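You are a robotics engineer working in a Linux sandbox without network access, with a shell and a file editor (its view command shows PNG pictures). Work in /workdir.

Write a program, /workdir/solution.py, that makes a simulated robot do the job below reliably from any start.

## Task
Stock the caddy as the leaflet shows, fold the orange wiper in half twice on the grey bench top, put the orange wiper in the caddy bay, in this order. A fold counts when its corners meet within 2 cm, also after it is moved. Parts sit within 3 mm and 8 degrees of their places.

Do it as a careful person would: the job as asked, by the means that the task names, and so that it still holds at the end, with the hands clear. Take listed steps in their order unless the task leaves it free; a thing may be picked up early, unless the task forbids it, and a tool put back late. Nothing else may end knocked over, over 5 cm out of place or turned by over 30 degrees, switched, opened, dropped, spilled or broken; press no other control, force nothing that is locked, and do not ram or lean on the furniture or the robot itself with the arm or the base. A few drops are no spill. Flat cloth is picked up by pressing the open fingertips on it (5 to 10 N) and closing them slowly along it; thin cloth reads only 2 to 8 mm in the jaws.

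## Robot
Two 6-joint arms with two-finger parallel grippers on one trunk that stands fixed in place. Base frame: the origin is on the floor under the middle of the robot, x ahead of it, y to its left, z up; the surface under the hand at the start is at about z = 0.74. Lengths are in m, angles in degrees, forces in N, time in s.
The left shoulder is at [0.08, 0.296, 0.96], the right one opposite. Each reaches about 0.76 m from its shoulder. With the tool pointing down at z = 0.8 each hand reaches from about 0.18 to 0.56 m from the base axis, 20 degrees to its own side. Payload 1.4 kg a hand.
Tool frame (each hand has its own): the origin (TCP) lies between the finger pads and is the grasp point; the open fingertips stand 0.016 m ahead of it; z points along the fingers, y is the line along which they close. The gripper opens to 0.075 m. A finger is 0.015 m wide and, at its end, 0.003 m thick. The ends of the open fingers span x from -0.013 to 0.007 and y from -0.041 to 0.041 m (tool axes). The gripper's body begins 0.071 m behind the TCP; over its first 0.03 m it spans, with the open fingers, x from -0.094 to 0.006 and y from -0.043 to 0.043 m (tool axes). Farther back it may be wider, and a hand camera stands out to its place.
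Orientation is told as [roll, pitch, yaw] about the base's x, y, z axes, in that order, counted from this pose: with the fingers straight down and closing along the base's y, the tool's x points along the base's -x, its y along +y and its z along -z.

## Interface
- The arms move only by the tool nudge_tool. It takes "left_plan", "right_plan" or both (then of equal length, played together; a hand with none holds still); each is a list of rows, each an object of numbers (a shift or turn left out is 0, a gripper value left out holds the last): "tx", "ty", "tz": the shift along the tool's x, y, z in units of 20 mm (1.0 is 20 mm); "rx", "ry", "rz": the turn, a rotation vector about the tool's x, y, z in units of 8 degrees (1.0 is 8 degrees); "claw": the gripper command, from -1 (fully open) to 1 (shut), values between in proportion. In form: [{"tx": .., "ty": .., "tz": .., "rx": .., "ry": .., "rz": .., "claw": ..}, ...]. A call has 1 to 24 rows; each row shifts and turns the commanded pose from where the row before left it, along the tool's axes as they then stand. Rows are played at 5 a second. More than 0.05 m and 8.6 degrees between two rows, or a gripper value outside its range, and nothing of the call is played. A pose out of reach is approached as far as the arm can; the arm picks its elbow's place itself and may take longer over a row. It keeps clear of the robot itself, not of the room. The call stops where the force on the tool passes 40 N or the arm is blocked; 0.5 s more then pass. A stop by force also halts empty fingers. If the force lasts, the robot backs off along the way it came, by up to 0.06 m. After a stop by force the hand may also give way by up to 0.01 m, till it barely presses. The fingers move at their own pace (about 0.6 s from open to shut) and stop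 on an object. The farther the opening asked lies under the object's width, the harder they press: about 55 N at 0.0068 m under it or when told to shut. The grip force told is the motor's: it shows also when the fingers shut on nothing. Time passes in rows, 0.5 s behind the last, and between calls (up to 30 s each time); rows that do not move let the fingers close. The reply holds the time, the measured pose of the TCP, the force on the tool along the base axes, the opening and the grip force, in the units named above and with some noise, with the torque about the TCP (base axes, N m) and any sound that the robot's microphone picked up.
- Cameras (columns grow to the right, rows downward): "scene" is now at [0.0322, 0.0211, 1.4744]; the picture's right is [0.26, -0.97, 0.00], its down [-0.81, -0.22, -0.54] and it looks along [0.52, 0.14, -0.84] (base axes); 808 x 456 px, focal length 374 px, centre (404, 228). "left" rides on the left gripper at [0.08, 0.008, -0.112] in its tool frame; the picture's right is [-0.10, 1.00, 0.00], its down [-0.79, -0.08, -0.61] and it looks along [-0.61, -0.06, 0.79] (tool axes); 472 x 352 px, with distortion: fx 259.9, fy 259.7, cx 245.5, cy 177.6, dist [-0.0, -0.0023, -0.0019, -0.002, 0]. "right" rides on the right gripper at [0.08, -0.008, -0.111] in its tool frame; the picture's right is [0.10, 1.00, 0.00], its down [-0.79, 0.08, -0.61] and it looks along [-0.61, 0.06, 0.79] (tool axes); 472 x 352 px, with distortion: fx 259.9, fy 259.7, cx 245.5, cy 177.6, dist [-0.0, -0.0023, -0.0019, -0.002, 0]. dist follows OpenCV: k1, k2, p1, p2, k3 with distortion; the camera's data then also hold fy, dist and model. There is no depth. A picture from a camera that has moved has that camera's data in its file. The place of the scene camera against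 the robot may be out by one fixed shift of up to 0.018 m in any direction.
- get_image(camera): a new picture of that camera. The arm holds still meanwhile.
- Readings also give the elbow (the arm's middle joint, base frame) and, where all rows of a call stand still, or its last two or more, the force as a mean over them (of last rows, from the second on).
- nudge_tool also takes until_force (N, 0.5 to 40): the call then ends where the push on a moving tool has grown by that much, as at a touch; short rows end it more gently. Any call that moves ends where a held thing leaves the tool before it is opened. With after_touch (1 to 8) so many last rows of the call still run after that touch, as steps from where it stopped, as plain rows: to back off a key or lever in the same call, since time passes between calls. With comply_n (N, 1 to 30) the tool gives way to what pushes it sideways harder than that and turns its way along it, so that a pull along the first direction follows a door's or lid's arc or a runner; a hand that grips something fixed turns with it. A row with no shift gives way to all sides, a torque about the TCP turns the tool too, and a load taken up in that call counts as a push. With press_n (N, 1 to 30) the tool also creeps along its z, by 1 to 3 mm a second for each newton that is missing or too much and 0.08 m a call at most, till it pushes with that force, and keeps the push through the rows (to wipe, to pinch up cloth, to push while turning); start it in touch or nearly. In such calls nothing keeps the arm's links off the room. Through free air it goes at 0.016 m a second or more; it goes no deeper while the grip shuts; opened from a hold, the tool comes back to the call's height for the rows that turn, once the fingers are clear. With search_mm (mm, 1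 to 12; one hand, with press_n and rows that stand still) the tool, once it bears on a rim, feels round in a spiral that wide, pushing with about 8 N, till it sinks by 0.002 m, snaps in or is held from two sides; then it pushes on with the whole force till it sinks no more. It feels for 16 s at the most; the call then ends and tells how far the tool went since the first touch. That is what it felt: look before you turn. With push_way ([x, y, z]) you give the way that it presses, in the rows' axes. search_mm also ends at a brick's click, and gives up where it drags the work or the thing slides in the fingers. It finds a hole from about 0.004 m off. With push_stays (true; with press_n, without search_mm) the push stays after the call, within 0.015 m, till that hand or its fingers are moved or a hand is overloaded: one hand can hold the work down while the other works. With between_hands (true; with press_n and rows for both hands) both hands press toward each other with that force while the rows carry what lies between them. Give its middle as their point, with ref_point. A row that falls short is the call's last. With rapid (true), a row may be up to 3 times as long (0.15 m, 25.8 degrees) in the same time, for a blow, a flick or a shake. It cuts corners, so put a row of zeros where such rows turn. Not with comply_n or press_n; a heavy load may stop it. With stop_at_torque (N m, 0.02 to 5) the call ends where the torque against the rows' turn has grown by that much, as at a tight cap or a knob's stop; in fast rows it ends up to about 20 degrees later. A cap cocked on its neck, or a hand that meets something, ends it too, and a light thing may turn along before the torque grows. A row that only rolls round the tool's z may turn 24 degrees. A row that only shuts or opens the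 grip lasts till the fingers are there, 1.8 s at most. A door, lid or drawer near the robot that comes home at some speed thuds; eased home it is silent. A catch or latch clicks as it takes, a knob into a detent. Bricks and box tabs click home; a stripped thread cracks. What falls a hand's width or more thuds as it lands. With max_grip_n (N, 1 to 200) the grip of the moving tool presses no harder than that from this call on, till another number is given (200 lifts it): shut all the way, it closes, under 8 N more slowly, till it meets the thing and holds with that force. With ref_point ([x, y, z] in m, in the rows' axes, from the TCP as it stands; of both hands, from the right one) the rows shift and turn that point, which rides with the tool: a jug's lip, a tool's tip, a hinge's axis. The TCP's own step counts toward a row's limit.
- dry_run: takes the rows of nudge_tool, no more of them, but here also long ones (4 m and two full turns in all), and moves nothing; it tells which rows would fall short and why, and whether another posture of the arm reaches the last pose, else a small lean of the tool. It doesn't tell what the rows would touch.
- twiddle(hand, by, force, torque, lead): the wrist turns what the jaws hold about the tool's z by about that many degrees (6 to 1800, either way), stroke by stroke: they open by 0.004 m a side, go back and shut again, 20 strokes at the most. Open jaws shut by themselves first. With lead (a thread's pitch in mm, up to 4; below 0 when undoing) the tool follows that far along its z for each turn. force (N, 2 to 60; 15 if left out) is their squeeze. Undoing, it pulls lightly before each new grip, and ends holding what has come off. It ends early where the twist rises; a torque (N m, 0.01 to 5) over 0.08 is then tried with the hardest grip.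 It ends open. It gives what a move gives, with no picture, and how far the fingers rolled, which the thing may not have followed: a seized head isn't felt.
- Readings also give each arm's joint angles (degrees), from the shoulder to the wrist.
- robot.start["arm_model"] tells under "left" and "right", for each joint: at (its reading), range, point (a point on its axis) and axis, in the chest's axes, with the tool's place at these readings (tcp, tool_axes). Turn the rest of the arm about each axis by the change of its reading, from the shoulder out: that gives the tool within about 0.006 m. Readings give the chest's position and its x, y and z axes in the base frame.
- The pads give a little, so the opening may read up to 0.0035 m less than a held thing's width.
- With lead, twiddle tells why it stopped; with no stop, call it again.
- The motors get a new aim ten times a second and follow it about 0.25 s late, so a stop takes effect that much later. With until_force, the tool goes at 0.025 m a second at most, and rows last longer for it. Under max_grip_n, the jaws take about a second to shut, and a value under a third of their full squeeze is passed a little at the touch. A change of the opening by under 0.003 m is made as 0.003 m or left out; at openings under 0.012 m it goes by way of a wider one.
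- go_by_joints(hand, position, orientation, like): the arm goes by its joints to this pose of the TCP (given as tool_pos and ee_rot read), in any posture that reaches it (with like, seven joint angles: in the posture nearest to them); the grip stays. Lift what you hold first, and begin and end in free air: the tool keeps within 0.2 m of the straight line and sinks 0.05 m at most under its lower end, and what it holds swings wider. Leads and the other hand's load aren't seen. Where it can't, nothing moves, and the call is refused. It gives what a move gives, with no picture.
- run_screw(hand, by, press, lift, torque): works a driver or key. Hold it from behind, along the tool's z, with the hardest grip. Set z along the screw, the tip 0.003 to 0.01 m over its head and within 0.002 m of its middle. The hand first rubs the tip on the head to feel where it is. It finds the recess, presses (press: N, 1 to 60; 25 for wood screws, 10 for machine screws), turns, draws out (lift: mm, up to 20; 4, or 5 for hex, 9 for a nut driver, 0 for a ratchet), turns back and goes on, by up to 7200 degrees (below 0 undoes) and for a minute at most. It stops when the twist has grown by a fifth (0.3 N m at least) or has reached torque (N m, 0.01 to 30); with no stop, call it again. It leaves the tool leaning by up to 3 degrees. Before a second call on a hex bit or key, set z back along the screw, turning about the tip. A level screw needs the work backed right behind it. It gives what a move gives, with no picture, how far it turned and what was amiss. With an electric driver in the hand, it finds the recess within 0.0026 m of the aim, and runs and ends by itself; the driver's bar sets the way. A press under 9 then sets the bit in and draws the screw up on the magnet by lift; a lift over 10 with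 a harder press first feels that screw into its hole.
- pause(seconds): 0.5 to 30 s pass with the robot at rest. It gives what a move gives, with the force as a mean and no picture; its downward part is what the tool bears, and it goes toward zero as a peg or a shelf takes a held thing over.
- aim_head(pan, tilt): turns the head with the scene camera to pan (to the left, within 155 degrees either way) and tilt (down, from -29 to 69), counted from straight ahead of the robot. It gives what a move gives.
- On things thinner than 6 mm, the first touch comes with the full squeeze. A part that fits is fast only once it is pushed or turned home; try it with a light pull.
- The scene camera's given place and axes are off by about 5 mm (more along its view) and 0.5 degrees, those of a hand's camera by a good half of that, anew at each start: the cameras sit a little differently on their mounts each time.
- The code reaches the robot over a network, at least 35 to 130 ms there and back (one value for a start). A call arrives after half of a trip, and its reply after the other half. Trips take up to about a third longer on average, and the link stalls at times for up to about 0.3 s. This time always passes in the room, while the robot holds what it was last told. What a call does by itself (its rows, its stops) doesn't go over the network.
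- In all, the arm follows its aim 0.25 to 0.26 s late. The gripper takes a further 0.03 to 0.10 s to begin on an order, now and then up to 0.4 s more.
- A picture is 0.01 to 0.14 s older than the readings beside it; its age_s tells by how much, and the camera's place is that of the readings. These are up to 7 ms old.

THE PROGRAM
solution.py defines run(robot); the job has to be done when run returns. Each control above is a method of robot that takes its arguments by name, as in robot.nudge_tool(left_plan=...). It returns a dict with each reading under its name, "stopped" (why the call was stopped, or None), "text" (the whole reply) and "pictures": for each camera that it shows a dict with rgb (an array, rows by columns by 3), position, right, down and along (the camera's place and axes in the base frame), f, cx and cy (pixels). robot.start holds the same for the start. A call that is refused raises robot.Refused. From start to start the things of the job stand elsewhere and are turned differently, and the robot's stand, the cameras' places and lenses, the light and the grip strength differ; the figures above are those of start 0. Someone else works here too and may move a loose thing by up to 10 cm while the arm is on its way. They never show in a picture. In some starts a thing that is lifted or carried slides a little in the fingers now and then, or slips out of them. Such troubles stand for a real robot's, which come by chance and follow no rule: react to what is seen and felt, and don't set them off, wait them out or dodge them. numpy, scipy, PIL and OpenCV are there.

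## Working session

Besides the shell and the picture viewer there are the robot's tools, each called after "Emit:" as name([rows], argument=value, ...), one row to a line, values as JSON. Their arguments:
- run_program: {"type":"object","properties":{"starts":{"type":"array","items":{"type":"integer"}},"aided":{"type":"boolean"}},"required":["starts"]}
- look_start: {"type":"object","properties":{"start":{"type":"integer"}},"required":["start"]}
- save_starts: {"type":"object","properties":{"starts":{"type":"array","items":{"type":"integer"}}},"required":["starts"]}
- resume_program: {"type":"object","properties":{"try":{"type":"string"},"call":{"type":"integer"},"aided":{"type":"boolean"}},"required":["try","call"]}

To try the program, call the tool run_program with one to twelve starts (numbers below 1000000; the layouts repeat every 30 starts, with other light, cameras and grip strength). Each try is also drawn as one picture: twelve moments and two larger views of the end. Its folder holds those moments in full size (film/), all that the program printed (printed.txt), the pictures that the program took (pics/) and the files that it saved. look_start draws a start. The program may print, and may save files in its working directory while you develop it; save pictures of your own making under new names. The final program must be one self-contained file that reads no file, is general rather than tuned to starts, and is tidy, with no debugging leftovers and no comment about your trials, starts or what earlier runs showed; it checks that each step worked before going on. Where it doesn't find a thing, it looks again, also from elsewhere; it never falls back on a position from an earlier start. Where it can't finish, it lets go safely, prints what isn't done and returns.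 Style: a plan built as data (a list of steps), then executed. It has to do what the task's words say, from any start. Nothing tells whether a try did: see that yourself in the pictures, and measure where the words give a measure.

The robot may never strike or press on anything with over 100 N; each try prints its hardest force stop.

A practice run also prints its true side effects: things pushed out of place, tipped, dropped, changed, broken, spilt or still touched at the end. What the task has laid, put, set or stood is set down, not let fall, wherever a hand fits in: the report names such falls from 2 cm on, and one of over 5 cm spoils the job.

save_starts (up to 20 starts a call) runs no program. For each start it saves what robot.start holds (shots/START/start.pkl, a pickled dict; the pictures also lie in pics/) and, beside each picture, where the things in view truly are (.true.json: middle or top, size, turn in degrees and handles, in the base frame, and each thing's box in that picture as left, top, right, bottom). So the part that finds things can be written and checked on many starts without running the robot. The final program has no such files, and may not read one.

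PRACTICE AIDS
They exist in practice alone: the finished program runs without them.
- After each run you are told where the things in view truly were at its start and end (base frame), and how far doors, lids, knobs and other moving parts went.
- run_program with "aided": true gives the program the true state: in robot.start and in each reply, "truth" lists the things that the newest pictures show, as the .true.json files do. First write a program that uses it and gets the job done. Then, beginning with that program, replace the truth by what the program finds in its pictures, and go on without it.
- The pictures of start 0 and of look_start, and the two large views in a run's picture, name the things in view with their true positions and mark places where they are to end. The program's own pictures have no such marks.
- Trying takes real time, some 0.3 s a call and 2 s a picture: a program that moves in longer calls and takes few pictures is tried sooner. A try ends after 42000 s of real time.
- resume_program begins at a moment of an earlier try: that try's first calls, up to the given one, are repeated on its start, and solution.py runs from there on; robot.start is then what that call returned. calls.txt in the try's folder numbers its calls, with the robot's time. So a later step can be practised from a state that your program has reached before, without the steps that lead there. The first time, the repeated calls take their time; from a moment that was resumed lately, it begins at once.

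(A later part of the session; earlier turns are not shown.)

View /workdir/view/v.png

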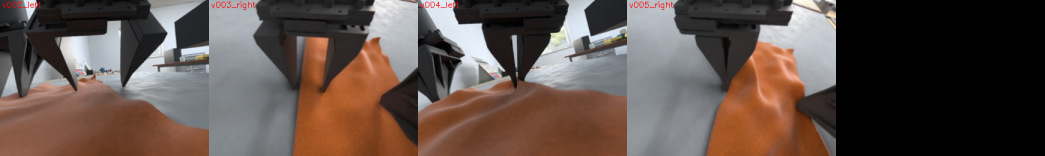

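```bash
cd /workdir/dev; wc -l src/*.py dbg.py; cat src/62_handling.py src/66_folding.py
```

```text
  107 src/00_head.py
  300 src/10_arm.py
  115 src/20_view.py
  131 src/25_things.py
  280 src/30_deck.py
  201 src/35_parts.py
  165 src/40_room.py
  110 src/60_wiper.py
  230 src/62_handling.py
  171 src/66_folding.py
   62 dbg.py
 1872 total
# ---------------------------------------------------------------- handling the wiper

PINCH_OPENING, IRON_OPENING = 0.036, 0.016
PLY, SQUASH, EMPTY = 0.002, 0.0008, 0.0005
LIGHT_TOUCH, PIN_WEIGHT = 0.5, 7.0


@dataclass
class Pinch:
    """A grip on flat cloth: the place between the open fingertips and the way from the first to the second.

    Without plies, both fingertips stand on the cloth and draw its top ply into a pleat. With plies, the
    first stands on the bench beyond a hem and pushes that many plies up against the second. draw is how
    the hand moves while it closes, so as not to pull at the rest of the cloth, and stroke how far it
    irons on letting go. facing, if given, tells which way round the hand has to stand.
    """

    place: np.ndarray
    way: np.ndarray
    draw: np.ndarray
    plies: int = 0
    stroke: float = 0.0
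    cost: float = 0.0
    facing: np.ndarray = None

    @property
    def opening(self):
        return 2 * np.linalg.norm(self.draw)

    def moved(self, motion):
        turn = motion[:3, :3]
        return replace(self, place=carry(motion, self.place), way=turn @ self.way, draw=turn @ self.draw,
                       facing=None if self.facing is None else turn @ self.facing)


@dataclass
class Hold:
    """A pinch and the hand's heading and lean for it."""

    pinch: Pinch
    heading: float
    lean: float
    cost: float = 0.0

    @property
    def axes(self):
        return tool_axes(self.heading, self.lean)

    def pose(self, shut=0.0, steepest=0.24):
        """The hand's pose when it has shut by a share, rolled so that the first fingertip stays on the bench."""
        pinch, stack = self.pinch, self.pinch.plies * PLY
        roll = min((stack - SQUASH) / max(pinch.opening * (1 - shut), 0.001), steepest) if pinch.plies else 0
        axes = Rotation.from_rotvec(np.cross(pinch.way, UP) * roll).as_matrix() @ self.axes
        return at_tip(pinch.place + pinch.draw * shut + UP * max(stack - PLY, 0) / 2, axes)

    @property
    def resting(self):
        """The pose in which the shut hand sets the cloth down again."""
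        return self.pose(1, 0.08 if self.pinch.plies == 1 else 0.24)

    def moved(self, motion):
        return replace(self, pinch=self.pinch.moved(motion), heading=self.heading + heading_of(motion[:3, 0]))


def taking(start, turn, end):
    """The level motion that takes one point to another and turns about it."""
    return pose_of(end) @ turn_about_z(turn) @ pose_of(-start)


def tips(rig, hands=SIDE):
    return {hand: tip_of(rig.arms[hand].pose) for hand in hands}


def holds_for(room, hand, pinch):
    """The ways in which a hand can take a pinch, the cheapest first."""
    radial = heading_of(pinch.place - arm_root(hand))
    holds = [Hold(replace(pinch, facing=level(heading)), heading, lean,
                  pinch.cost + (lean / 25) ** 2 + (wrapped(heading - radial) / 70) ** 4)
             for heading in heading_of(pinch.way) + np.array([-90, 90]) for lean in range(-20, 56, 5)
             if pinch.facing is None or pinch.facing @ level(heading) > 0]
    ironed = -pinch.way * (pinch.stroke + IRON_OPENING / 2)
    poses = np.array([[hold.pose(), shifted(hold.pose(), 0.04 * UP), shifted(hold.resting, ironed)] for hold in holds])
    points, axes = poses[..., :3, 3], poses[..., :3, :3]
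    fits = in_reach(hand, points, axes, spare=0.015, room=7).all(1)
    gaps = [room.clearance(arm_balls(hand, points[:, k], axes[:, k], opening))
            for k, opening in enumerate((pinch.opening, pinch.opening, IRON_OPENING))]
    crowded = crowding(np.min(gaps, 0), 0.015)
    return sorted((replace(hold, cost=hold.cost + more) for hold, fit, more in zip(holds, fits, crowded)
                   if fit and more < 100), key=lambda hold: hold.cost)


def choose_holds(room, pinches, motions=None):
    """The cheapest hold for each hand, out of several pinches, that keeps the arms apart.

    With motions, only pinches count that a hand can also undo after its motion.
    """
    options = {hand: [] for hand in pinches}
    for hand, pinch in ((hand, pinch) for hand, some in pinches.items() for pinch in some):
        for _, holds in groupby(sorted(holds_for(room, hand, pinch), key=lambda hold: hold.heading), lambda hold: hold.heading):
            holds = list(holds)
            later = holds_for(room, hand, holds[0].pinch.moved(motions[hand])) if motions else holds
            options[hand] += [replace(hold, cost=hold.cost + later[0].cost) for hold in holds if later]
    cheapest = [[(hold, balls_at(hand, hold.resting)) for hold in sorted(some, key=lambda hold: hold.cost)[:40]]
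                for hand, some in options.items()]
    best, least = None, 200
    for holds, balls in (zip(*each) for each in product(*cheapest)):
        cost = sum(hold.cost for hold in holds)
        if cost < least and len(holds) == 2:
            cost += crowding(balls_apart(*balls) - 0.015, 0.03)
        if cost < least:
            best, least = dict(zip(options, holds)), cost
    if best is None:
        raise Trouble("the hands cannot take the wiper where it lies")
    dbg('chosen', round(least, 1), [(round(h.heading), h.lean, h.pinch.place[:2]) for h in best.values()])  #dbg
    return best


def hover_over(rig, room, holds, height):
    travel(rig, room, {hand: shifted(hold.pose(), height * UP) for hand, hold in holds.items()},
           jaws={hand: hold.pinch.opening for hand, hold in holds.items()})


def touch_down(rig, poses, weights):
    """Bring fingertips straight down until they press with their weights; returns how far off they are."""
    rig.settle({hand: shifted(pose, 0.009 * UP) for hand, pose in poses.items()}, within=0.002, step=0.02)
    rig.press({hand: [shifted(pose, z * UP) for z in (0.006, 0.003, 0.001, 0, 0)] for hand, pose in poses.items()},
              {hand: [-share * weights[hand] * UP for share in (0, 0, 0, 0.5, 1)] for hand in poses})
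    misses = {hand: tips(rig)[hand] - tip_of(pose) for hand, pose in poses.items()}
    dbg('touch', {hand: (np.round(1e3 * misses[hand], 1), rig.arms[hand].force) for hand in poses})  #dbg
    return {hand: np.clip(miss, (-0.01, -0.01, -0.004), (0.01, 0.01, 0.03)) for hand, miss in misses.items()}


def lift_off(rig, weights, height=0.025):
    """Take the weights off the fingertips before they rise, so that they do not skid."""
    rises = (0, 0, 0, 0.002, 0.005, 0.01, height)
    rig.press({hand: [shifted(rig.arms[hand].pose, rise * UP) for rise in rises] for hand in weights},
              {hand: [-share * weight * UP for share in (0.6, 0.3, 0, 0, 0, 0, 0)] for hand, weight in weights.items()})


def close_on(rig, holds):
    """Press the fingertips on the cloth and close them along it; returns the holds as they came about."""
    weights = {hand: 4.0 if hold.pinch.plies else 7.0 for hand, hold in holds.items()}
    misses = touch_down(rig, {hand: hold.pose() for hand, hold in holds.items()}, weights)
    [rig.look(hand) for hand in holds]  #dbg
    for _ in range(3):
        count = int(max(rig.arms[hand].opening for hand in holds) / 0.0035) + 1
        openings = {hand: line(rig.arms[hand].opening, 0, count) for hand in holds}
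        ways = {hand: [shifted(hold.pose(1 - each / hold.pinch.opening), misses[hand]) for each in openings[hand]]
                for hand, hold in holds.items()}
        forces = {hand: [weights[hand] * (min(0.55, 30 * each) * unit(hold.pinch.draw) - UP) for each in openings[hand]]
                  for hand, hold in holds.items()}
        if not rig.press(ways, forces, openings, rest=2):
            break
    [rig.look(hand) for hand in holds]; dbg('closed', [rig.arms[hand].opening for hand in holds]); W('closed')  #dbg
    rig.shift(dict.fromkeys(holds, 0.025 * UP), step=0.013)
    if min(rig.arms[hand].opening for hand in holds) < EMPTY:
        raise Trouble("the fingers did not catch the wiper")
    return {hand: hold.moved(pose_of(at_height(misses[hand], 0))) for hand, hold in holds.items()}


def iron_out(rig, hand, pinch, weight):
    """Open a resting hand, smooth the freed edge outward with the inner finger and pin it with a weight."""
    runs = np.r_[0, 0, np.arange(0, pinch.stroke, 0.004), pinch.stroke, pinch.stroke]
    openings = np.r_[0.006, 0.012, np.full(len(runs) - 2, IRON_OPENING)]
    pose = rig.arms[hand].pose
    way = [shifted(pose, -pinch.way * run - (pinch.way + UP * abs(pose[2, 1])) * opening / 2) for run, opening in zip(runs, openings)]
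    rig.press({hand: way}, {hand: np.outer([LIGHT_TOUCH] * len(way[1:]) + [weight], -UP)}, {hand: openings})
    dbg('ironed', hand, np.round(1e3 * (tips(rig)[hand] - tip_of(pose)), 1), rig.arms[hand].force); rig.look(hand); W('ironed')  #dbg


def set_down(rig, holds):
    """Set a held hem down; in turn one hand pins it while the other lets go and irons its corner flat."""
    touch_down(rig, {hand: hold.resting for hand, hold in holds.items()}, {"left": PIN_WEIGHT, "right": LIGHT_TOUCH})
    [rig.look(hand) for hand in holds]; W('placed')  #dbg
    weights = {"right": PIN_WEIGHT, "left": LIGHT_TOUCH}
    for hand, weight in weights.items():
        iron_out(rig, hand, holds[hand].pinch, weight)
    lift_off(rig, weights)
    [rig.look(hand) for hand in holds]  #dbg


def lead_wiper(rig, room, tracks, ends=None, step=0.025, **options):
    """Lead fingertips along equally long lists of points while the hands turn toward end axes."""
    wishes = {}
    for hand, track in tracks.items():
        start = rig.arms[hand].pose
        end = at_tip(track[-1], ends[hand] if ends else start[:3, :3])
        shares = np.arange(1, len(track) + 1) / len(track)
        wishes[hand] = [at_tip(point, turning(hand, start, end, share)) for point, share in zip(track, shares)]
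    follow(rig, room, wishes, step=step, **options)
    if any(rig.arms[hand].opening < EMPTY for hand in tracks):
        raise Trouble("the wiper slipped out of the fingers")


def line(start, end, count):
    return np.linspace(start, end, count + 1)[1:]


def raise_wiper(rig, room, tops, axes):
    """Lift the held cloth off the bench and bring the fingertips to their tops."""
    starts = tips(rig, tops)
    first, last = (np.mean(list(each.values()), 0) for each in (starts, tops))
    shares = line(0, 1, 8)
    middles = first + (last - first) * np.c_[shares**2, shares**2, np.minimum(1.3 * shares, 1)]
    tracks = {}
    for hand in tops:
        out, goal = starts[hand] - first, tops[hand] - last
        turns = heading_of(out) + wrapped(heading_of(goal) - heading_of(out)) * np.clip(2 * shares - 1, 0, 1)
        spans = line(np.linalg.norm(out[:2]), np.linalg.norm(goal[:2]), 8)
        tracks[hand] = middles + level(turns) * spans[:, None] + shares[:, None] * goal[2] * UP
    lead_wiper(rig, room, tracks, axes, step=0.03, rest=4)


def stretch(rig, longest):
    """Move the right hand away from the left until the cloth is taut; returns how far apart they are."""
    left, right = rig.arms["left"], rig.arms["right"]
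    way = unit(np.subtract(*tips(rig).values()))
    for _ in range(12):
        span = np.linalg.norm(np.subtract(*tips(rig).values()))
        dbg('span', round(span, 4), round((right.force - left.force) @ way, 1))  #dbg
        if (right.force - left.force) @ way > 3.5 or span > longest:
            break
        rig.shift({"right": -0.012 * way}, step=0.006, rest=2)
    return span


def park(rig, room, hands=SIDE):
    travel(rig, room, {hand: park_pose(hand) for hand in hands})


# ---------------------------------------------------------------- folding the wiper

HALF_SIDE = 0.146
CLIP_INSET, SHALLOW, DEEP = 0.012, 0.023, 0.046
# Where a held corner passes: how far ahead of the crease, and how high.
HANGING = 0.245, 0.315
DRAWING = (0.24, 0.28), (0.21, 0.25), (0.17, 0.22), (0.11, 0.20), (0.05, 0.20)
TURNING = (0.015, 0.178), (-0.016, 0.15), (-0.016, 0.135), (0.02, 0.115), (0.06, 0.085), (0.10, 0.05)
LANDING = (0.125, 0.03), (HALF_SIDE, 0.014)
CARRYING = (0.0, 0.18), (0.07, 0.18), (0.14, 0.18), (0.13, 0.135), (0.10, 0.11), (0.06, 0.08), (0.025, 0.045), (0.0, 0.02)


def clip(pin, way, depth, plies, cost=0.0):
    """The pinch whose inner finger stands on a pin, that deep inside an edge of the cloth."""
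    draw = way * (depth + 0.013) / 2
    return Pinch(pin - draw, way, draw, plies, depth - 0.006, cost)


@dataclass
class Hem:
    """An edge of the wiper: for each hand a corner, and there the ways along the edge and into the cloth."""

    corners: dict
    ways: dict

    @classmethod
    def straight(cls, corners, inward):
        along = unit(at_height(corners["right"] - corners["left"], 0))
        inward = unit(inward - along * (inward @ along))
        return cls(corners, {hand: np.array([along * side, inward]) for hand, side in SIDE.items()})

    @property
    def middle(self):
        return np.mean(list(self.corners.values()), 0)

    @property
    def inward(self):
        return unit(sum(ways[1] for ways in self.ways.values()))

    def onto(self, hem, hand):
        """The motion that takes one of this hem's corners onto that of another hem."""
        turn = heading_of(hem.ways[hand][1]) - heading_of(self.ways[hand][1])
        return taking(self.corners[hand], turn, hem.corners[hand])

    def pleats(self, hand):
        """Pinches of the top ply as close in a corner as both fingertips find room."""
        ways, pinches = self.ways[hand], []
        for turn in range(-90, 90, 15):
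            way = level(turn)[:2]
            draw = np.abs(way) * PINCH_OPENING / 2
            place = 0.006 + draw + 0.004 * np.abs(way[::-1])
            pinches.append(Pinch(self.corners[hand] + place @ ways, way @ ways, draw @ ways))
        return pinches

    def clips(self, hand, plies, depth):
        """Pinches that take the side edge next to a corner, this deep into the cloth."""
        pin = self.corners[hand] + (depth, CLIP_INSET) @ self.ways[hand]
        ways = {turn: level(turn)[:2] @ self.ways[hand] for turn in range(-20, 21, 10)}
        return [clip(pin, way, depth, plies, (turn / 12) ** 2) for turn, way in ways.items()]

    def seen_in(self, views, within):
        """The hem with those corners that pictures show, and the hands whose corners these are."""
        corners, ways, shown = dict(self.corners), dict(self.ways), []
        for hand, expected in self.ways.items():
            seen = corners_seen(views, corners[hand], expected.sum(0), within)
            if seen:
                turn = heading_of(sum(unit(corner.ways.sum(0)) for corner in seen)) - heading_of(expected.sum(0))
                corners[hand] = np.median([corner.point for corner in seen], 0)
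                ways[hand] = carry(turn_about_z(turn), expected)
                shown.append(hand)
        dbg('hem', corners, shown)  #dbg
        return Hem(corners, ways), shown

    def target_in(self, views, within):
        """The hem as pictures show it, straight and of its usual length; a hidden corner goes by the other."""
        seen, shown = self.seen_in(views, within)
        if not shown:
            raise Trouble("the corners to fold onto are not seen")
        along = unit(seen.corners["right"] - seen.corners["left"]) if shown[1:] else seen.ways[shown[0]][0] * SIDE[shown[0]]
        half = along * np.linalg.norm(self.corners["right"] - self.corners["left"]) / 2
        middle = np.mean([seen.corners[hand] + SIDE[hand] * half for hand in shown], 0)
        return Hem.straight({hand: middle - side * half for hand, side in SIDE.items()}, self.inward)


@dataclass
class HeldHem:
    """A hem as it lay when the hands took it, and their holds."""

    hem: Hem
    holds: dict

    def holds_at(self, room, goal, by=np.zeros(3)):
        """The holds that set the hem down on a goal."""
        return choose_holds(room, {hand: [hold.pinch.moved(pose_of(by) @ self.hem.onto(goal, hand))]
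                                   for hand, hold in self.holds.items()})

    def track(self, goal, stations):
        """Fingertip places that take the corners through stations of a fold onto a goal."""
        tracks = {}
        for hand, hold in self.holds.items():
            aside, inset = self.hem.ways[hand] @ (hold.pinch.place + hold.pinch.draw - self.hem.corners[hand])
            tracks[hand] = [goal.corners[hand] + (aside, HALF_SIDE - ahead) @ goal.ways[hand] + up * UP
                            + inset * unit(max(0.1 - up, 0) * goal.inward - max(up - 0.03, 0) * UP) for ahead, up in stations]
        return tracks


def take_hem(rig, room, hem, plies, goal):
    """Take a hem at both corners in a way that lets the hands set it down on a goal."""
    depths = {"left": DEEP if plies > 1 else SHALLOW, "right": SHALLOW}
    holds = choose_holds(room, {hand: hem.clips(hand, plies, depths[hand]) for hand in SIDE},
                         {hand: hem.onto(goal, hand) for hand in SIDE})
    hover_over(rig, room, holds, 0.05)
    seen, shown = hem.seen_in(rig.look_round(), 0.02)
    if len(shown) < 2:
        raise Trouble("a corner of the wiper is not where it was")
    return HeldHem(seen, close_on(rig, {hand: hold.moved(pose_of(seen.corners[hand] - hem.corners[hand]))
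                                        for hand, hold in holds.items()}))


def fold_in_half(rig, room, hem, plies, goal):
    """Lift the cloth by a hem, draw its lower half onto the bench up to a goal and lay the hem on it."""
    held = take_hem(rig, room, hem, plies, goal)
    axes = {hand: hold.resting[:3, :3] for hand, hold in held.holds_at(room, goal).items()}
    raise_wiper(rig, room, {hand: track[0] for hand, track in held.track(goal, [HANGING]).items()}, axes)
    rig.look('scene'); W('hanging')  #dbg
    lead_wiper(rig, room, held.track(goal, DRAWING), axes)
    goal = goal.target_in(rig.look_round(), 0.10)
    W('top')  #dbg
    lead_wiper(rig, room, held.track(goal, TURNING), axes)
    with suppress(Trouble):
        goal = goal.target_in(rig.look_round(), 0.04)
    holds = held.holds_at(room, goal, plies * PLY * UP)
    lead_wiper(rig, room, held.track(goal, LANDING), {hand: hold.resting[:3, :3] for hand, hold in holds.items()}, step=0.015)
    set_down(rig, holds)
    park(rig, room)
    return goal


def lay_in_bay(rig, room, crease):
    """Lift the folded cloth by the middle of its last crease and draw it out flat on the floor of the bay."""
    inward = crease.inward
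    motion = taking(crease.middle + inward * HALF_SIDE / 2, wrapped(4 * -heading_of(inward)) / 4,
                    carry(room.caddy, BAY_MIDDLE) + (BAY_Z + PLY) * UP)
    pinches = [replace(clip(crease.middle + inward * DEEP, inward, DEEP, 4), stroke=0.025)]
    holds = choose_holds(room, {"right": pinches}, {"right": motion})
    hover_over(rig, room, holds, 0.05)
    hold = choose_holds(room, {"right": [close_on(rig, holds)["right"].pinch.moved(motion)]})["right"]
    goal = hold.resting
    axes = {"right": goal[:3, :3]}
    raise_wiper(rig, room, {"right": tips(rig)["right"] + 0.15 * UP}, axes)
    rig.look('scene'); W('hanging')  #dbg
    lead_wiper(rig, room, {"right": [tip_of(goal) + back * motion[:3, :3] @ inward + up * UP for back, up in CARRYING]}, axes)
    touch_down(rig, {"right": goal}, {"right": LIGHT_TOUCH})
    rig.look('scene'); W('placed')  #dbg
    iron_out(rig, "right", hold.pinch, LIGHT_TOUCH)
    lift_off(rig, {"right": LIGHT_TOUCH})
    park(rig, room)


def folding_place(room):
    """Where the hems of the first fold are to meet: beside the caddy, in reach of both hands."""
    left = np.array([max(room.front + 0.05, 0.31), min(room.caddy[1, 3] - CADDY_HALF[1] - 0.05, -0.03), WIPER_Z])
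    return Hem.straight({"left": left, "right": left - 2 * HALF_SIDE * level(90)}, level(0))


def hem_toward(outline, heading, left):
    """The side of a four-cornered outline that faces a heading; left is +1 or -1, the left hand's side of that."""
    corners = {hand: outline.corner_near(outline.farthest(heading + 45 * left * side)).point for hand, side in SIDE.items()}
    return Hem.straight(corners, -level(heading))
```

```bash
cd /workdir/dev; cat src/00_head.py src/10_arm.py src/40_room.py
```

```text
"""Stock the press care caddy, fold the orange wiper twice and lay it in the caddy's bay.

Lengths are in metres and angles in degrees unless a name says otherwise. A pose is a
4 x 4 matrix in the base frame. The arms' readings are some degrees off, so the program
first fits their errors to pictures of the caddy's deck and then works in corrected poses.
"""

from contextlib import suppress
from dataclasses import dataclass, field, replace
from functools import cached_property
from itertools import groupby, product

import cv2
import numpy as np
from scipy import ndimage
from scipy.optimize import least_squares
from scipy.spatial.distance import cdist
from scipy.spatial.transform import Rotation

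BENCH_Z = 0.74
UP = np.array([0.0, 0.0, 1.0])


class Trouble(Exception):
    """A step could not be done."""


# ---------------------------------------------------------------- poses


def pose_of(point, axes=np.eye(3)):
    pose = np.eye(4)
    pose[:3, :3], pose[:3, 3] = axes, point
    return pose


def small_motion(six):
    """The pose given by a shift and a rotation vector in radians."""
    return pose_of(six[:3], Rotation.from_rotvec(six[3:6]).as_matrix())


def turn_about_z(angle):
    return small_motion([0, 0, 0, 0, 0, np.radians(angle)])


def six_of(pose):
    return np.r_[pose[:3, 3], Rotation.from_matrix(pose[:3, :3]).as_rotvec()]


def between(start, end):
    """The end pose as seen from the start pose."""
    return np.linalg.solve(start, end)


def carry(pose, points):
    return np.asarray(points) @ pose[:3, :3].T + pose[:3, 3]


def shifted(pose, by):
    return pose_of(pose[:3, 3] + by, pose[:3, :3])


def blend(start, end, share):
    turn = Rotation.from_matrix(start[:3, :3].T @ end[:3, :3]).as_rotvec()
    axes = start[:3, :3] @ Rotation.from_rotvec(turn * share).as_matrix()
    return pose_of(start[:3, 3] + share * (end[:3, 3] - start[:3, 3]), axes)


def gap(start, end):
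    """Distance and angle between two poses."""
    six = six_of(between(start, end))
    return np.linalg.norm(six[:3]), np.degrees(np.linalg.norm(six[3:]))


def unit(vector):
    vector = np.asarray(vector, float)
    return vector / np.maximum(np.linalg.norm(vector, axis=-1, keepdims=True), 1e-12)


def level(heading):
    """The level unit vector with this heading."""
    angle = np.radians(heading)
    return np.stack([np.cos(angle), np.sin(angle), 0 * angle], -1)


def heading_of(vector):
    return np.degrees(np.arctan2(vector[..., 1], vector[..., 0]))


def wrapped(angle):
    return (angle + 180) % 360 - 180


def at_height(point, z):
    return np.array([point[0], point[1], z])


def tool_axes(heading, lean, roll=0.0):
    """Axes of a tool whose fingers lean from straight down toward a heading."""
    angles = np.stack(np.broadcast_arrays(roll, -np.asarray(lean), heading), -1)
    return Rotation.from_euler("xyz", angles, degrees=True).as_matrix() * [-1, 1, -1]


def tool_pose(point, heading, lean, roll=0.0):
    return pose_of(point, tool_axes(heading, lean, roll))


# ---------------------------------------------------------------- the arms

SIDE = {"left": 1.0, "right": -1.0}
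SHOULDER_OUT, UPPER_ARM, FOREARM, WRIST, HAND, TCP_ASIDE = 0.02, 0.264, 0.2522, 0.074, 0.1666, 0.044
FOREARM_BEND = np.radians(13.76)
JOINT_RANGE = np.array([[-148, 173], [-88, 118], [2, 175], [-88, 88], [2, 178], [-118, 118]], float)
PLAY = 0.16
# For each joint: the angle that its friction makes it trail by, and its stiffness in N m per radian.
FRICTION = np.array([0.22, 0.68, 0.52, 0.25, 0.24, 0.28])
STIFFNESS = np.array([80.0, 80.0, 80.0, 11.0, 11.0, 10.0])
FULL_OPENING = 0.075
FINGER_END = np.array([0.0, 0.0, 0.016])
CAMERA_PLACE = np.array([0.08, 0.0, -0.112])
# A finger from its tip up: z, the x of its sloping edge, its thickness.
FINGER_SHAPE = [(0.014, -0.010, 0.003), (0.005, -0.018, 0.004), (-0.005, -0.027, 0.005), (-0.015, -0.036, 0.007),
                (-0.027, -0.047, 0.012), (-0.040, -0.060, 0.017), (-0.057, -0.090, 0.023)]


def arm_root(hand):
    return np.array([0.06, 0.3 * SIDE[hand], 0.96])


def solve_arm(hand, points, axes):
    """Joint angles for tool points and axes, and the length that the arm has to spare."""
    side = SIDE[hand]
    tool_x, tool_z = axes[..., :, 0], axes[..., :, 2]
    wrist = points - TCP_ASIDE * tool_x - HAND * tool_z - arm_root(hand)
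    swing = heading_of(wrist)
    out, across = level(swing), level(swing + 90)
    pitch = np.arctan2((tool_z * out).sum(-1), tool_z[..., 2] + 0 * swing) % (2 * np.pi)
    far = (wrist * out).sum(-1) - WRIST * np.sin(pitch) - SHOULDER_OUT
    high = wrist[..., 2] - WRIST * np.cos(pitch)
    span = np.hypot(far, high)
    bend = np.arccos(np.clip((span**2 - UPPER_ARM**2 - FOREARM**2) / (2 * UPPER_ARM * FOREARM), -1, 1))
    shoulder = np.arctan2(far, high) - np.arctan2(FOREARM * np.sin(bend), UPPER_ARM + FOREARM * np.cos(bend))
    elbow = bend + FOREARM_BEND
    rest_x = np.cos(pitch)[..., None] * out - np.sin(pitch)[..., None] * UP
    twist = np.arctan2((np.cross(rest_x, tool_x) * tool_z).sum(-1), (rest_x * tool_x).sum(-1))
    sideways = np.pi / 2 + side * np.arcsin(np.clip((tool_z * across).sum(-1), -1, 1))
    angles = [-side * np.radians(swing), shoulder, elbow, pitch - shoulder - elbow, sideways, -side * twist]
    return np.degrees(np.stack(angles, -1)), UPPER_ARM + FOREARM - span


def in_reach(hand, points, axes, spare=0.012, room=4.0):
    angles, left_over = solve_arm(hand, points, axes)
    inside = (angles > JOINT_RANGE[:, 0] + room) & (angles < JOINT_RANGE[:, 1] - room)
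    return inside.all(-1) & (left_over > spare)


def joints_at(hand, pose):
    return solve_arm(hand, pose[:3, 3], pose[:3, :3])[0]


def arm_points(hand, angles):
    """The shoulder, the elbow and the two wrist points at these joint angles."""
    out = level(-SIDE[hand] * angles[..., :1])
    pitches = np.cumsum(np.radians(angles[..., 1:4]), -1) - [0, FOREARM_BEND, 0]
    links = (np.sin(pitches)[..., None] * out + np.cos(pitches)[..., None] * UP) * [[UPPER_ARM], [FOREARM], [WRIST]]
    return np.cumsum(np.concatenate([arm_root(hand) + SHOULDER_OUT * out, links], -2), -2)


def pose_at(hand, angles):
    side = SIDE[hand]
    points = arm_points(hand, angles)
    sideways, twist = np.radians(angles[4:])
    along, across = unit(points[3] - points[2]), level(90 - side * angles[0])
    tool_z = np.sin(sideways) * along - side * np.cos(sideways) * across
    rest_x = np.cross(across, along)
    tool_x = np.cos(twist) * rest_x - side * np.sin(twist) * np.cross(tool_z, rest_x)
    axes = np.stack([tool_x, np.cross(tool_z, tool_x), tool_z], 1)
    return pose_of(points[3] + HAND * tool_z + TCP_ASIDE * tool_x, axes)


def hand_balls(hand, opening):
    """Balls that fill the hand, in the tool's frame: rows of x, y, z and radius."""
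    balls = []
    for z, far_x, thick in FINGER_SHAPE:
        for x in np.linspace(0.007 - thick / 2, far_x + thick / 2, 2 + int((0.007 - far_x) / 0.014)):
            balls += [(x, side * (opening + thick) / 2, z, thick / 2) for side in (-1, 1)]
    balls += [(x, y, -0.076, 0.014) for x in (-0.082, -0.044, -0.006) for y in (-0.034, -0.011, 0.011, 0.034)]
    balls += [(-TCP_ASIDE, 0, z, 0.032) for z in (-0.11, -0.14, -0.17)]
    balls += [(x, 0.004 * SIDE[hand], -0.118, 0.008) for x in (0.005, 0.025, 0.045, 0.06)]
    return np.array(balls + [(0.084, 0.008 * SIDE[hand], -0.117, 0.019)])


def lowest_of(pose):
    """The height of the open hand's lowest point."""
    balls = hand_balls("left", FULL_OPENING)
    return (carry(pose, balls[:, :3])[:, 2] - balls[:, 3]).min()


def reading_error(hand, read, errors, slack=0.0):
    """The motion that takes a pose as read to the real one.

    errors holds six joint offsets and the small motion by which the arm's root is off; slack is
    where the first joint stands in its play. The other joints sag under the arm's weight.
    """
    angles = joints_at(hand, read)
    points = arm_points(hand, angles)
    out = (points - points[0]) @ level(-SIDE[hand] * angles[0])
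    sag = [slack, 0.45 * out[1:].sum(), 0, 3.8 * (out[3] - out[2]), -0.2 * np.tanh((angles[4] - 90) / 15), 0]
    root = pose_of(arm_root(hand))
    real = root @ small_motion(errors[6:]) @ between(root, pose_at(hand, angles + errors[:6] + sag))
    return real @ np.linalg.inv(pose_at(hand, angles))


def give_under(hand, angles, force):
    """By how much the joints give way when the fingertips press with a force."""
    tips = [carry(pose_at(hand, angles + turn), FINGER_END) for turn in np.r_[np.zeros((1, 6)), 0.01 * np.eye(6)]]
    return np.degrees((tips[1:] - tips[0]) @ force / np.radians(0.01) / STIFFNESS)


@dataclass
class Arm:
    """What is known of one arm: its readings, its fitted errors and how it is commanded.

    The command lies beyond the aimed joint angles by lag, which overcomes the joints' friction.
    """

    hand: str
    errors: np.ndarray = field(default_factory=lambda: np.zeros(12))
    camera_error: np.ndarray = field(default_factory=lambda: np.eye(4))
    lag: np.ndarray = field(default_factory=lambda: np.zeros(6))
    aim: np.ndarray = None
    command: np.ndarray = None
    read: np.ndarray = None
    angles: np.ndarray = None
    force: np.ndarray = None
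    opening: float = FULL_OPENING
    slack: float = 0.0

    def take(self, reply, way=()):
        """Take over the readings after the arm has come along a way of joint angles."""
        roll, pitch, yaw = reply[f"{self.hand}_ee_rot"]
        self.read = tool_pose(reply[f"{self.hand}_tool_pos"], yaw, -pitch, roll)
        angles = joints_at(self.hand, self.read)
        if self.angles is not None:
            between_ends = [each[0] for each in way if abs(each[0] - angles[0]) > 0.5]
            for change in np.diff([self.angles[0], *between_ends, angles[0]]):
                self.slack = np.clip(self.slack - change, -PLAY, PLAY)
        self.angles = angles
        self.force = np.array(reply.get(f"{self.hand}_mean force", reply[f"{self.hand}_contact_force"]))
        self.opening = reply[f"{self.hand}_opening"]

    def rebase(self, lag, force=np.zeros(3)):
        """Reckon the command anew from the readings."""
        self.aim, self.lag = self.angles, lag
        self.command = pose_at(self.hand, self.angles + lag + give_under(self.hand, self.angles, force))

    def steps(self, poses, forces):
        """For each pose as read: the aim, the lag and the command that presses with a force."""
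        aim, lag = self.aim, self.lag
        for pose, force in zip(poses, forces):
            before, aim = aim, joints_at(self.hand, pose)
            lag = np.clip(lag + 10 * (aim - before), np.minimum(lag, -FRICTION), np.maximum(lag, FRICTION))
            give = 0 if force is None else give_under(self.hand, aim, force)
            yield aim, lag, pose_at(self.hand, aim + lag + give)

    def error_at(self, read):
        return reading_error(self.hand, read, self.errors, self.slack)

    def as_read(self, real):
        read = real
        for _ in range(3):
            read = np.linalg.solve(self.error_at(read), real)
        return read

    @property
    def pose(self):
        return self.error_at(self.read) @ self.read

    @property
    def point(self):
        return self.pose[:3, 3]


def claw_for(opening):
    return float(np.clip(1 - 2 * opening / FULL_OPENING, -1, 1))


def row_between(start, end):
    six = six_of(between(start, end))
    values = np.r_[six[:3] / 0.02, np.degrees(six[3:]) / 8]
    return dict(zip(("tx", "ty", "tz", "rx", "ry", "rz"), values.tolist()))


def spread(starts, goals, step, turn):
    """Equally many evenly spaced poses for several hands, from their starts to their goals."""
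    gaps = np.array([gap(start, goal) for start, goal in zip(starts, goals)])
    count = max(1, int(np.ceil((gaps / [step, turn]).max() - 1e-6)))
    return [[blend(start, goal, (k + 1) / count) for k in range(count)] for start, goal in zip(starts, goals)]


class Rig:
    """The robot, moved and read in corrected poses."""

    def __init__(self, robot):
        self.robot = robot
        self.arms = {hand: Arm(hand) for hand in SIDE}
        self.scene_error = np.eye(4)
        self.take(robot.start)
        for arm in self.arms.values():
            arm.rebase(arm.lag)

    def take(self, reply, ways=None):
        for hand, arm in self.arms.items():
            arm.take(reply, (ways or {}).get(hand, ()))
        return reply

    def play(self, ways, openings=None, forces=None, rest=0, **options):
        """Take hands through equally many poses as read; tells why it stopped, if it did.

        openings and forces hold, for some of the hands, one value for each pose.
        """
        openings, forces = openings or {}, forces or {}
        steps = {hand: list(self.arms[hand].steps(way, forces.get(hand, [None] * len(way)))) for hand, way in ways.items()}
        plans, lasts = {hand: [] for hand in ways}, [self.arms[hand].command for hand in ways]
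        for index, commands in enumerate(zip(*([command for _, _, command in each] for each in steps.values()))):
            for hand, last, poses in zip(ways, lasts, spread(lasts, commands, 0.049, 8.5)):
                jaws = {"claw": claw_for(openings[hand][index])} if hand in openings else {}
                plans[hand] += [{**row_between(*pair), **jaws} for pair in zip([last] + poses, poses)]
            lasts = commands
        before = {hand: self.arms[hand].angles for hand in ways}
        total = len(next(iter(plans.values()))) + rest
        for part in np.array_split(np.arange(total), -(-total // 24)):
            rows = {f"{hand}_plan": [(plan + [{}] * rest)[k] for k in part] for hand, plan in plans.items()}
            reply = self.robot.nudge_tool(**rows, **options)
            stopped = reply["stopped"] or ("out of reach" if "out of reach" in reply["text"] else None)
            if stopped:
                break
        self.take(reply, {hand: [aim for aim, _, _ in each] for hand, each in steps.items() if not stopped})
        for hand, each in steps.items():
            arm = self.arms[hand]
            arm.aim, arm.lag, arm.command = each[-1]
            dbg_move(self, hand, reply, options)  #dbg
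            if stopped:
                arm.rebase(np.zeros(6), -arm.force)
            elif hand not in forces:
                moved = (np.abs(arm.angles - before[hand]) > 0.1) & (np.abs(arm.lag) >= FRICTION)
                lag = np.clip(joints_at(hand, arm.command) - arm.angles, -1.6 * FRICTION, 1.6 * FRICTION)
                arm.rebase(lag + 0.25 * moved * (np.sign(arm.lag) * FRICTION - lag))
        return stopped

    def glide(self, ways, step=0.038, jaws=None, **options):
        """Take hands through equally many poses as read, in steps of a length; jaws tells their openings."""
        fine = {hand: [pose_at(hand, self.arms[hand].aim)] for hand in ways}
        for goals in zip(*ways.values()):
            for hand, poses in zip(ways, spread([each[-1] for each in fine.values()], goals, step, min(7.0, 400 * step))):
                fine[hand] += poses
        openings = {hand: [opening] * len(fine[hand]) for hand, opening in (jaws or {}).items()}
        return self.play({hand: poses[1:] for hand, poses in fine.items()}, openings, **options)

    def move(self, ways, **options):
        return self.glide({hand: [self.arms[hand].as_read(pose) for pose in way] for hand, way in ways.items()},
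                          **options)

    def shift(self, shifts, **options):
        return self.move({hand: [shifted(self.arms[hand].pose, by)] for hand, by in shifts.items()}, **options)

    def settle(self, poses, within=0.001, tries=3, **options):
        """Move hands to poses, and again where they have come to rest beside them."""
        for _ in range(tries):
            off = {hand: [pose] for hand, pose in poses.items()
                   if (np.array(gap(self.arms[hand].pose, pose)) > (within, 0.7)).any()}
            if off:
                halves = {hand: [blend(self.arms[hand].pose, way[0], 0.6)] + way for hand, way in off.items()}
                self.move(halves, **options)

    def press(self, ways, forces, openings=None, **options):
        """Take hands through poses in touch with something, one row each, while they press with forces."""
        return self.play({hand: [self.arms[hand].as_read(pose) for pose in way] for hand, way in ways.items()},
                         openings, forces, **options)

    def swing(self, goals, **options):
        """Take hands to poses by turning their joints evenly, never sinking below both ends."""
        ways = {}
        for hand, goal in goals.items():
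            arm = self.arms[hand]
            last = arm.as_read(goal)
            way = [pose_at(hand, arm.aim + share * (joints_at(hand, last) - arm.aim)) for share in (0.25, 0.5, 0.75)]
            floor = min(lowest_of(arm.read), lowest_of(last))
            ways[hand] = [shifted(pose, UP * max(0, floor - lowest_of(pose))) for pose in way] + [last]
        return self.glide(ways, **options)

    def look(self, camera):
        view = View(self.robot.get_image(camera=camera)["pictures"][camera])
        if camera == "scene":
            view.pose = view.given @ self.scene_error
        else:
            arm = self.arms[camera]
            view.read, view.slack, view.tool, view.opening = arm.read, arm.slack, arm.pose, arm.opening
            view.pose = arm.error_at(arm.read) @ view.given @ arm.camera_error
        view.arms_in_view = [balls_at(hand, arm.pose, arm.opening) for hand, arm in self.arms.items() if hand != camera]
        dbg_view(self, camera, view)  #dbg
        return view

    def look_round(self):
        return [self.look(camera) for camera in ("scene", *SIDE)]


# ---------------------------------------------------------------- keeping clear

# Balls along an arm: shares of shoulder, elbow and the two wrist points, and the radius.
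ARM_BALLS = np.array([(0, 1 - s, s, 0, 0.045) for s in np.linspace(0, 1.06, 6)] + [(0, 0, 0.3, 0.7, 0.042)])
WRIST_MOTOR = 0.055, 0.03
TRUNK = (-0.3, -0.44, 0.825), (0.16, 0.44, 0.94)
TWEAKS = np.array(list(product(range(-70, 71, 10), range(-70, 71, 10), (-30, 0, 30))), float)


def other(hand):
    return "left" if hand == "right" else "right"


def box_distance(points, low, high):
    outside = np.maximum(np.subtract(low, points), points - high)
    return np.linalg.norm(np.maximum(outside, 0), axis=-1) + np.minimum(outside.max(-1), 0)


def arm_balls(hand, points, axes, opening):
    """Middles and radii of balls that fill hand and arm at these tool points and axes."""
    balls = hand_balls(hand, opening)
    joints = arm_points(hand, solve_arm(hand, points, axes)[0])
    root, _, first, second = np.moveaxis(joints, -2, 0)
    motor = second + WRIST_MOTOR[0] * unit(np.cross(second - first, np.cross(UP, root - arm_root(hand))))
    middles = [points[..., None, :] + balls[:, :3] @ np.swapaxes(axes, -1, -2), ARM_BALLS[:, :4] @ joints, motor[..., None, :]]
    return np.concatenate(middles, -2), np.r_[balls[:, 3], ARM_BALLS[:, 4], WRIST_MOTOR[1]]


def balls_at(hand, pose, opening=0.04):
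    return arm_balls(hand, pose[:3, 3], pose[:3, :3], opening)


def balls_apart(balls, others):
    """The least gap between an arm in many postures and the other one, with the berth that the robot keeps."""
    (middles, radii), (other_middles, other_radii) = balls, others
    berth = np.select([radii > 0.04, radii > 0.025], [0.02, 0.008])
    gaps = (cdist(middles.reshape(-1, 3), other_middles) - other_radii - berth).min(1)
    return (gaps.reshape(middles.shape[:-1]) - radii - berth).min(-1)


@dataclass
class Room:
    """What stands on and around the bench."""

    caddy: np.ndarray
    front: float
    wall: float
    leaflet: tuple
    parts: dict = field(default_factory=dict)

    def distance(self, points, but=None):
        """How far points are from everything other than the bench top."""
        local = carry(np.linalg.inv(self.caddy), points)
        outer = box_distance(local, np.r_[-CADDY_HALF, 0], np.r_[CADDY_HALF, DECK_Z])
        bay = box_distance(local - BAY_MIDDLE, (-BAY_HALF, -BAY_HALF, 0), (BAY_HALF, BAY_HALF, 2))
        gaps = [np.maximum(outer, -bay), self.wall - points[..., 1], box_distance(points, *self.leaflet),
                box_distance(points, *TRUNK)]
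        return np.min(gaps + [part.distance(points) for kind, part in self.parts.items() if kind != but], 0)

    def clearance(self, balls, but=None):
        """The least gap that balls leave; the fingers' small ones may come down to the bench."""
        middles, radii = balls
        above = np.where(radii > 0.0075, middles[..., 2] - BENCH_Z, np.inf)
        return (np.minimum(self.distance(middles, but), above) - radii).min(-1)


def crowding(gaps, wanted):
    """A cost that is nothing at the wanted gap and steep toward no gap."""
    return 30 * (np.maximum(wanted - gaps, 0) / wanted) ** 2 + 300 * (gaps < 0.15 * wanted)


def plan_track(room, hand, wishes, others, opening, free_end, berth):
    """Poses that keep the wished fingertip places, turned as little as reach and clearance need.

    The first wish is where the hand is; others lists the other arm's balls at each wish.
    """
    turns = Rotation.from_rotvec(TWEAKS, degrees=True).as_matrix()
    changes = cdist(TWEAKS, TWEAKS, "sqeuclidean") / 20**2
    sizes = (TWEAKS**2).sum(1) / 35**2
    total, layers = np.where(sizes > 0, np.inf, 0), []
    for wish, beside in zip(wishes[1:], others[1:]):
        axes = turns @ wish[:3, :3]
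        points = tip_of(wish) - tip_in(axes)
        fits = in_reach(hand, points, axes, spare=0.012, room=6)
        costs = sizes + 2000 + 5000 * np.maximum(0.012 - solve_arm(hand, points, axes)[1], 0)
        if fits.any():
            balls = arm_balls(hand, points[fits], axes[fits], opening)
            costs[fits] = (sizes[fits] + crowding(room.clearance(balls), 0.02 + berth)
                           + crowding(balls_apart(balls, beside) - 0.01, 0.025 + 2 * berth))
        through = total[:, None] + changes
        layers.append((through.argmin(0), points, axes))
        total = through.min(0) + costs
    choice, track = total.argmin() if free_end else sizes.argmin(), []
    dbg('track', hand, len(wishes), round(total[choice], 1))  #dbg
    for before, points, axes in reversed(layers):
        track.insert(0, pose_of(points[choice], axes[choice]))
        choice = before[choice]
    return track


def plan_tracks(rig, room, wishes, free_end, jaws, berth):
    """Tracks for one hand or both through equally many wished poses."""
    count = len(next(iter(wishes.values())))
    tracks = {hand: [arm.pose] + list(wishes.get(hand, [arm.pose] * count)) for hand, arm in rig.arms.items()}
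    for hand in wishes:
        beside = [balls_at(other(hand), pose) for pose in tracks[other(hand)]]
        widest = max(rig.arms[hand].opening, jaws.get(hand, 0))
        tracks[hand][1:] = plan_track(room, hand, tracks[hand], beside, widest, free_end, berth)
    return {hand: tracks[hand][1:] for hand in wishes}


def follow(rig, room, wishes, free_end=True, **options):
    """Take hands through wished poses; where the robot refuses a posture, go on with a wider berth."""
    for berth in (0.0, 0.015, 0.03):
        tracks = plan_tracks(rig, room, wishes, free_end, options.get("jaws", {}), berth)
        stopped = rig.move(tracks, **options)
        if stopped != "out of reach":
            break
        done = np.argmin(sum(cdist([tip_of(pose) for pose in way], [tip_of(rig.arms[hand].pose)])
                             for hand, way in wishes.items()))
        wishes = {hand: way[done:] for hand, way in wishes.items()}
    if stopped or max(gap(rig.arms[hand].pose, track[-1])[0] for hand, track in tracks.items()) > 0.03:
        raise Trouble(f"a move was cut short ({stopped or 'out of reach'})")


def heading_for(hand, pose):
    """The tool's heading if it were stood upright, counted from the way that its arm points."""
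    x, z = pose[:3, 0], pose[:3, 2]
    radial = heading_of(pose[:3, 3] - arm_root(hand))
    return radial + wrapped(heading_of(-x - x[2] / (1 - z[2]) * (z - UP)) - radial)


def turning(hand, start, end, share):
    """Axes part of the way between two poses, going round by the side that the wrist allows."""
    first, last = heading_for(hand, start), heading_for(hand, end)
    untwisted = blend(start @ turn_about_z(first), end @ turn_about_z(last), share)
    return (untwisted @ turn_about_z(-first - share * (last - first)))[:3, :3]


def tip_in(axes):
    """The point between the fingertips' rear edges, at the height of their lowest point, from the TCP."""
    return axes @ (FINGER_END + [0.007, 0, 0]) - UP * 0.015 * np.maximum(axes[..., 2:, 0], 0)


def tip_of(pose):
    return pose[:3, 3] + tip_in(pose[:3, :3])


def at_tip(tip, axes):
    return pose_of(tip - tip_in(axes), axes)


def arch(hand, start, end, height, count=8):
    """Wished poses that rise to a height, cross over and come down."""
    first, last = tip_of(start), tip_of(end)
    tops = [at_height(tip, max(tip[2], height)) for tip in (first, last)]
    shares = np.linspace(0, 1, count - 1)
    return [at_tip(tops[0] + share * (tops[1] - tops[0]), turning(hand, start, end, share)) for share in shares] + [end]


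def travel(rig, room, goals, height=BENCH_Z + 0.13, **options):
    ways = {hand: arch(hand, rig.arms[hand].pose, goal, height) for hand, goal in goals.items()}
    follow(rig, room, ways, free_end=False, **options)
```

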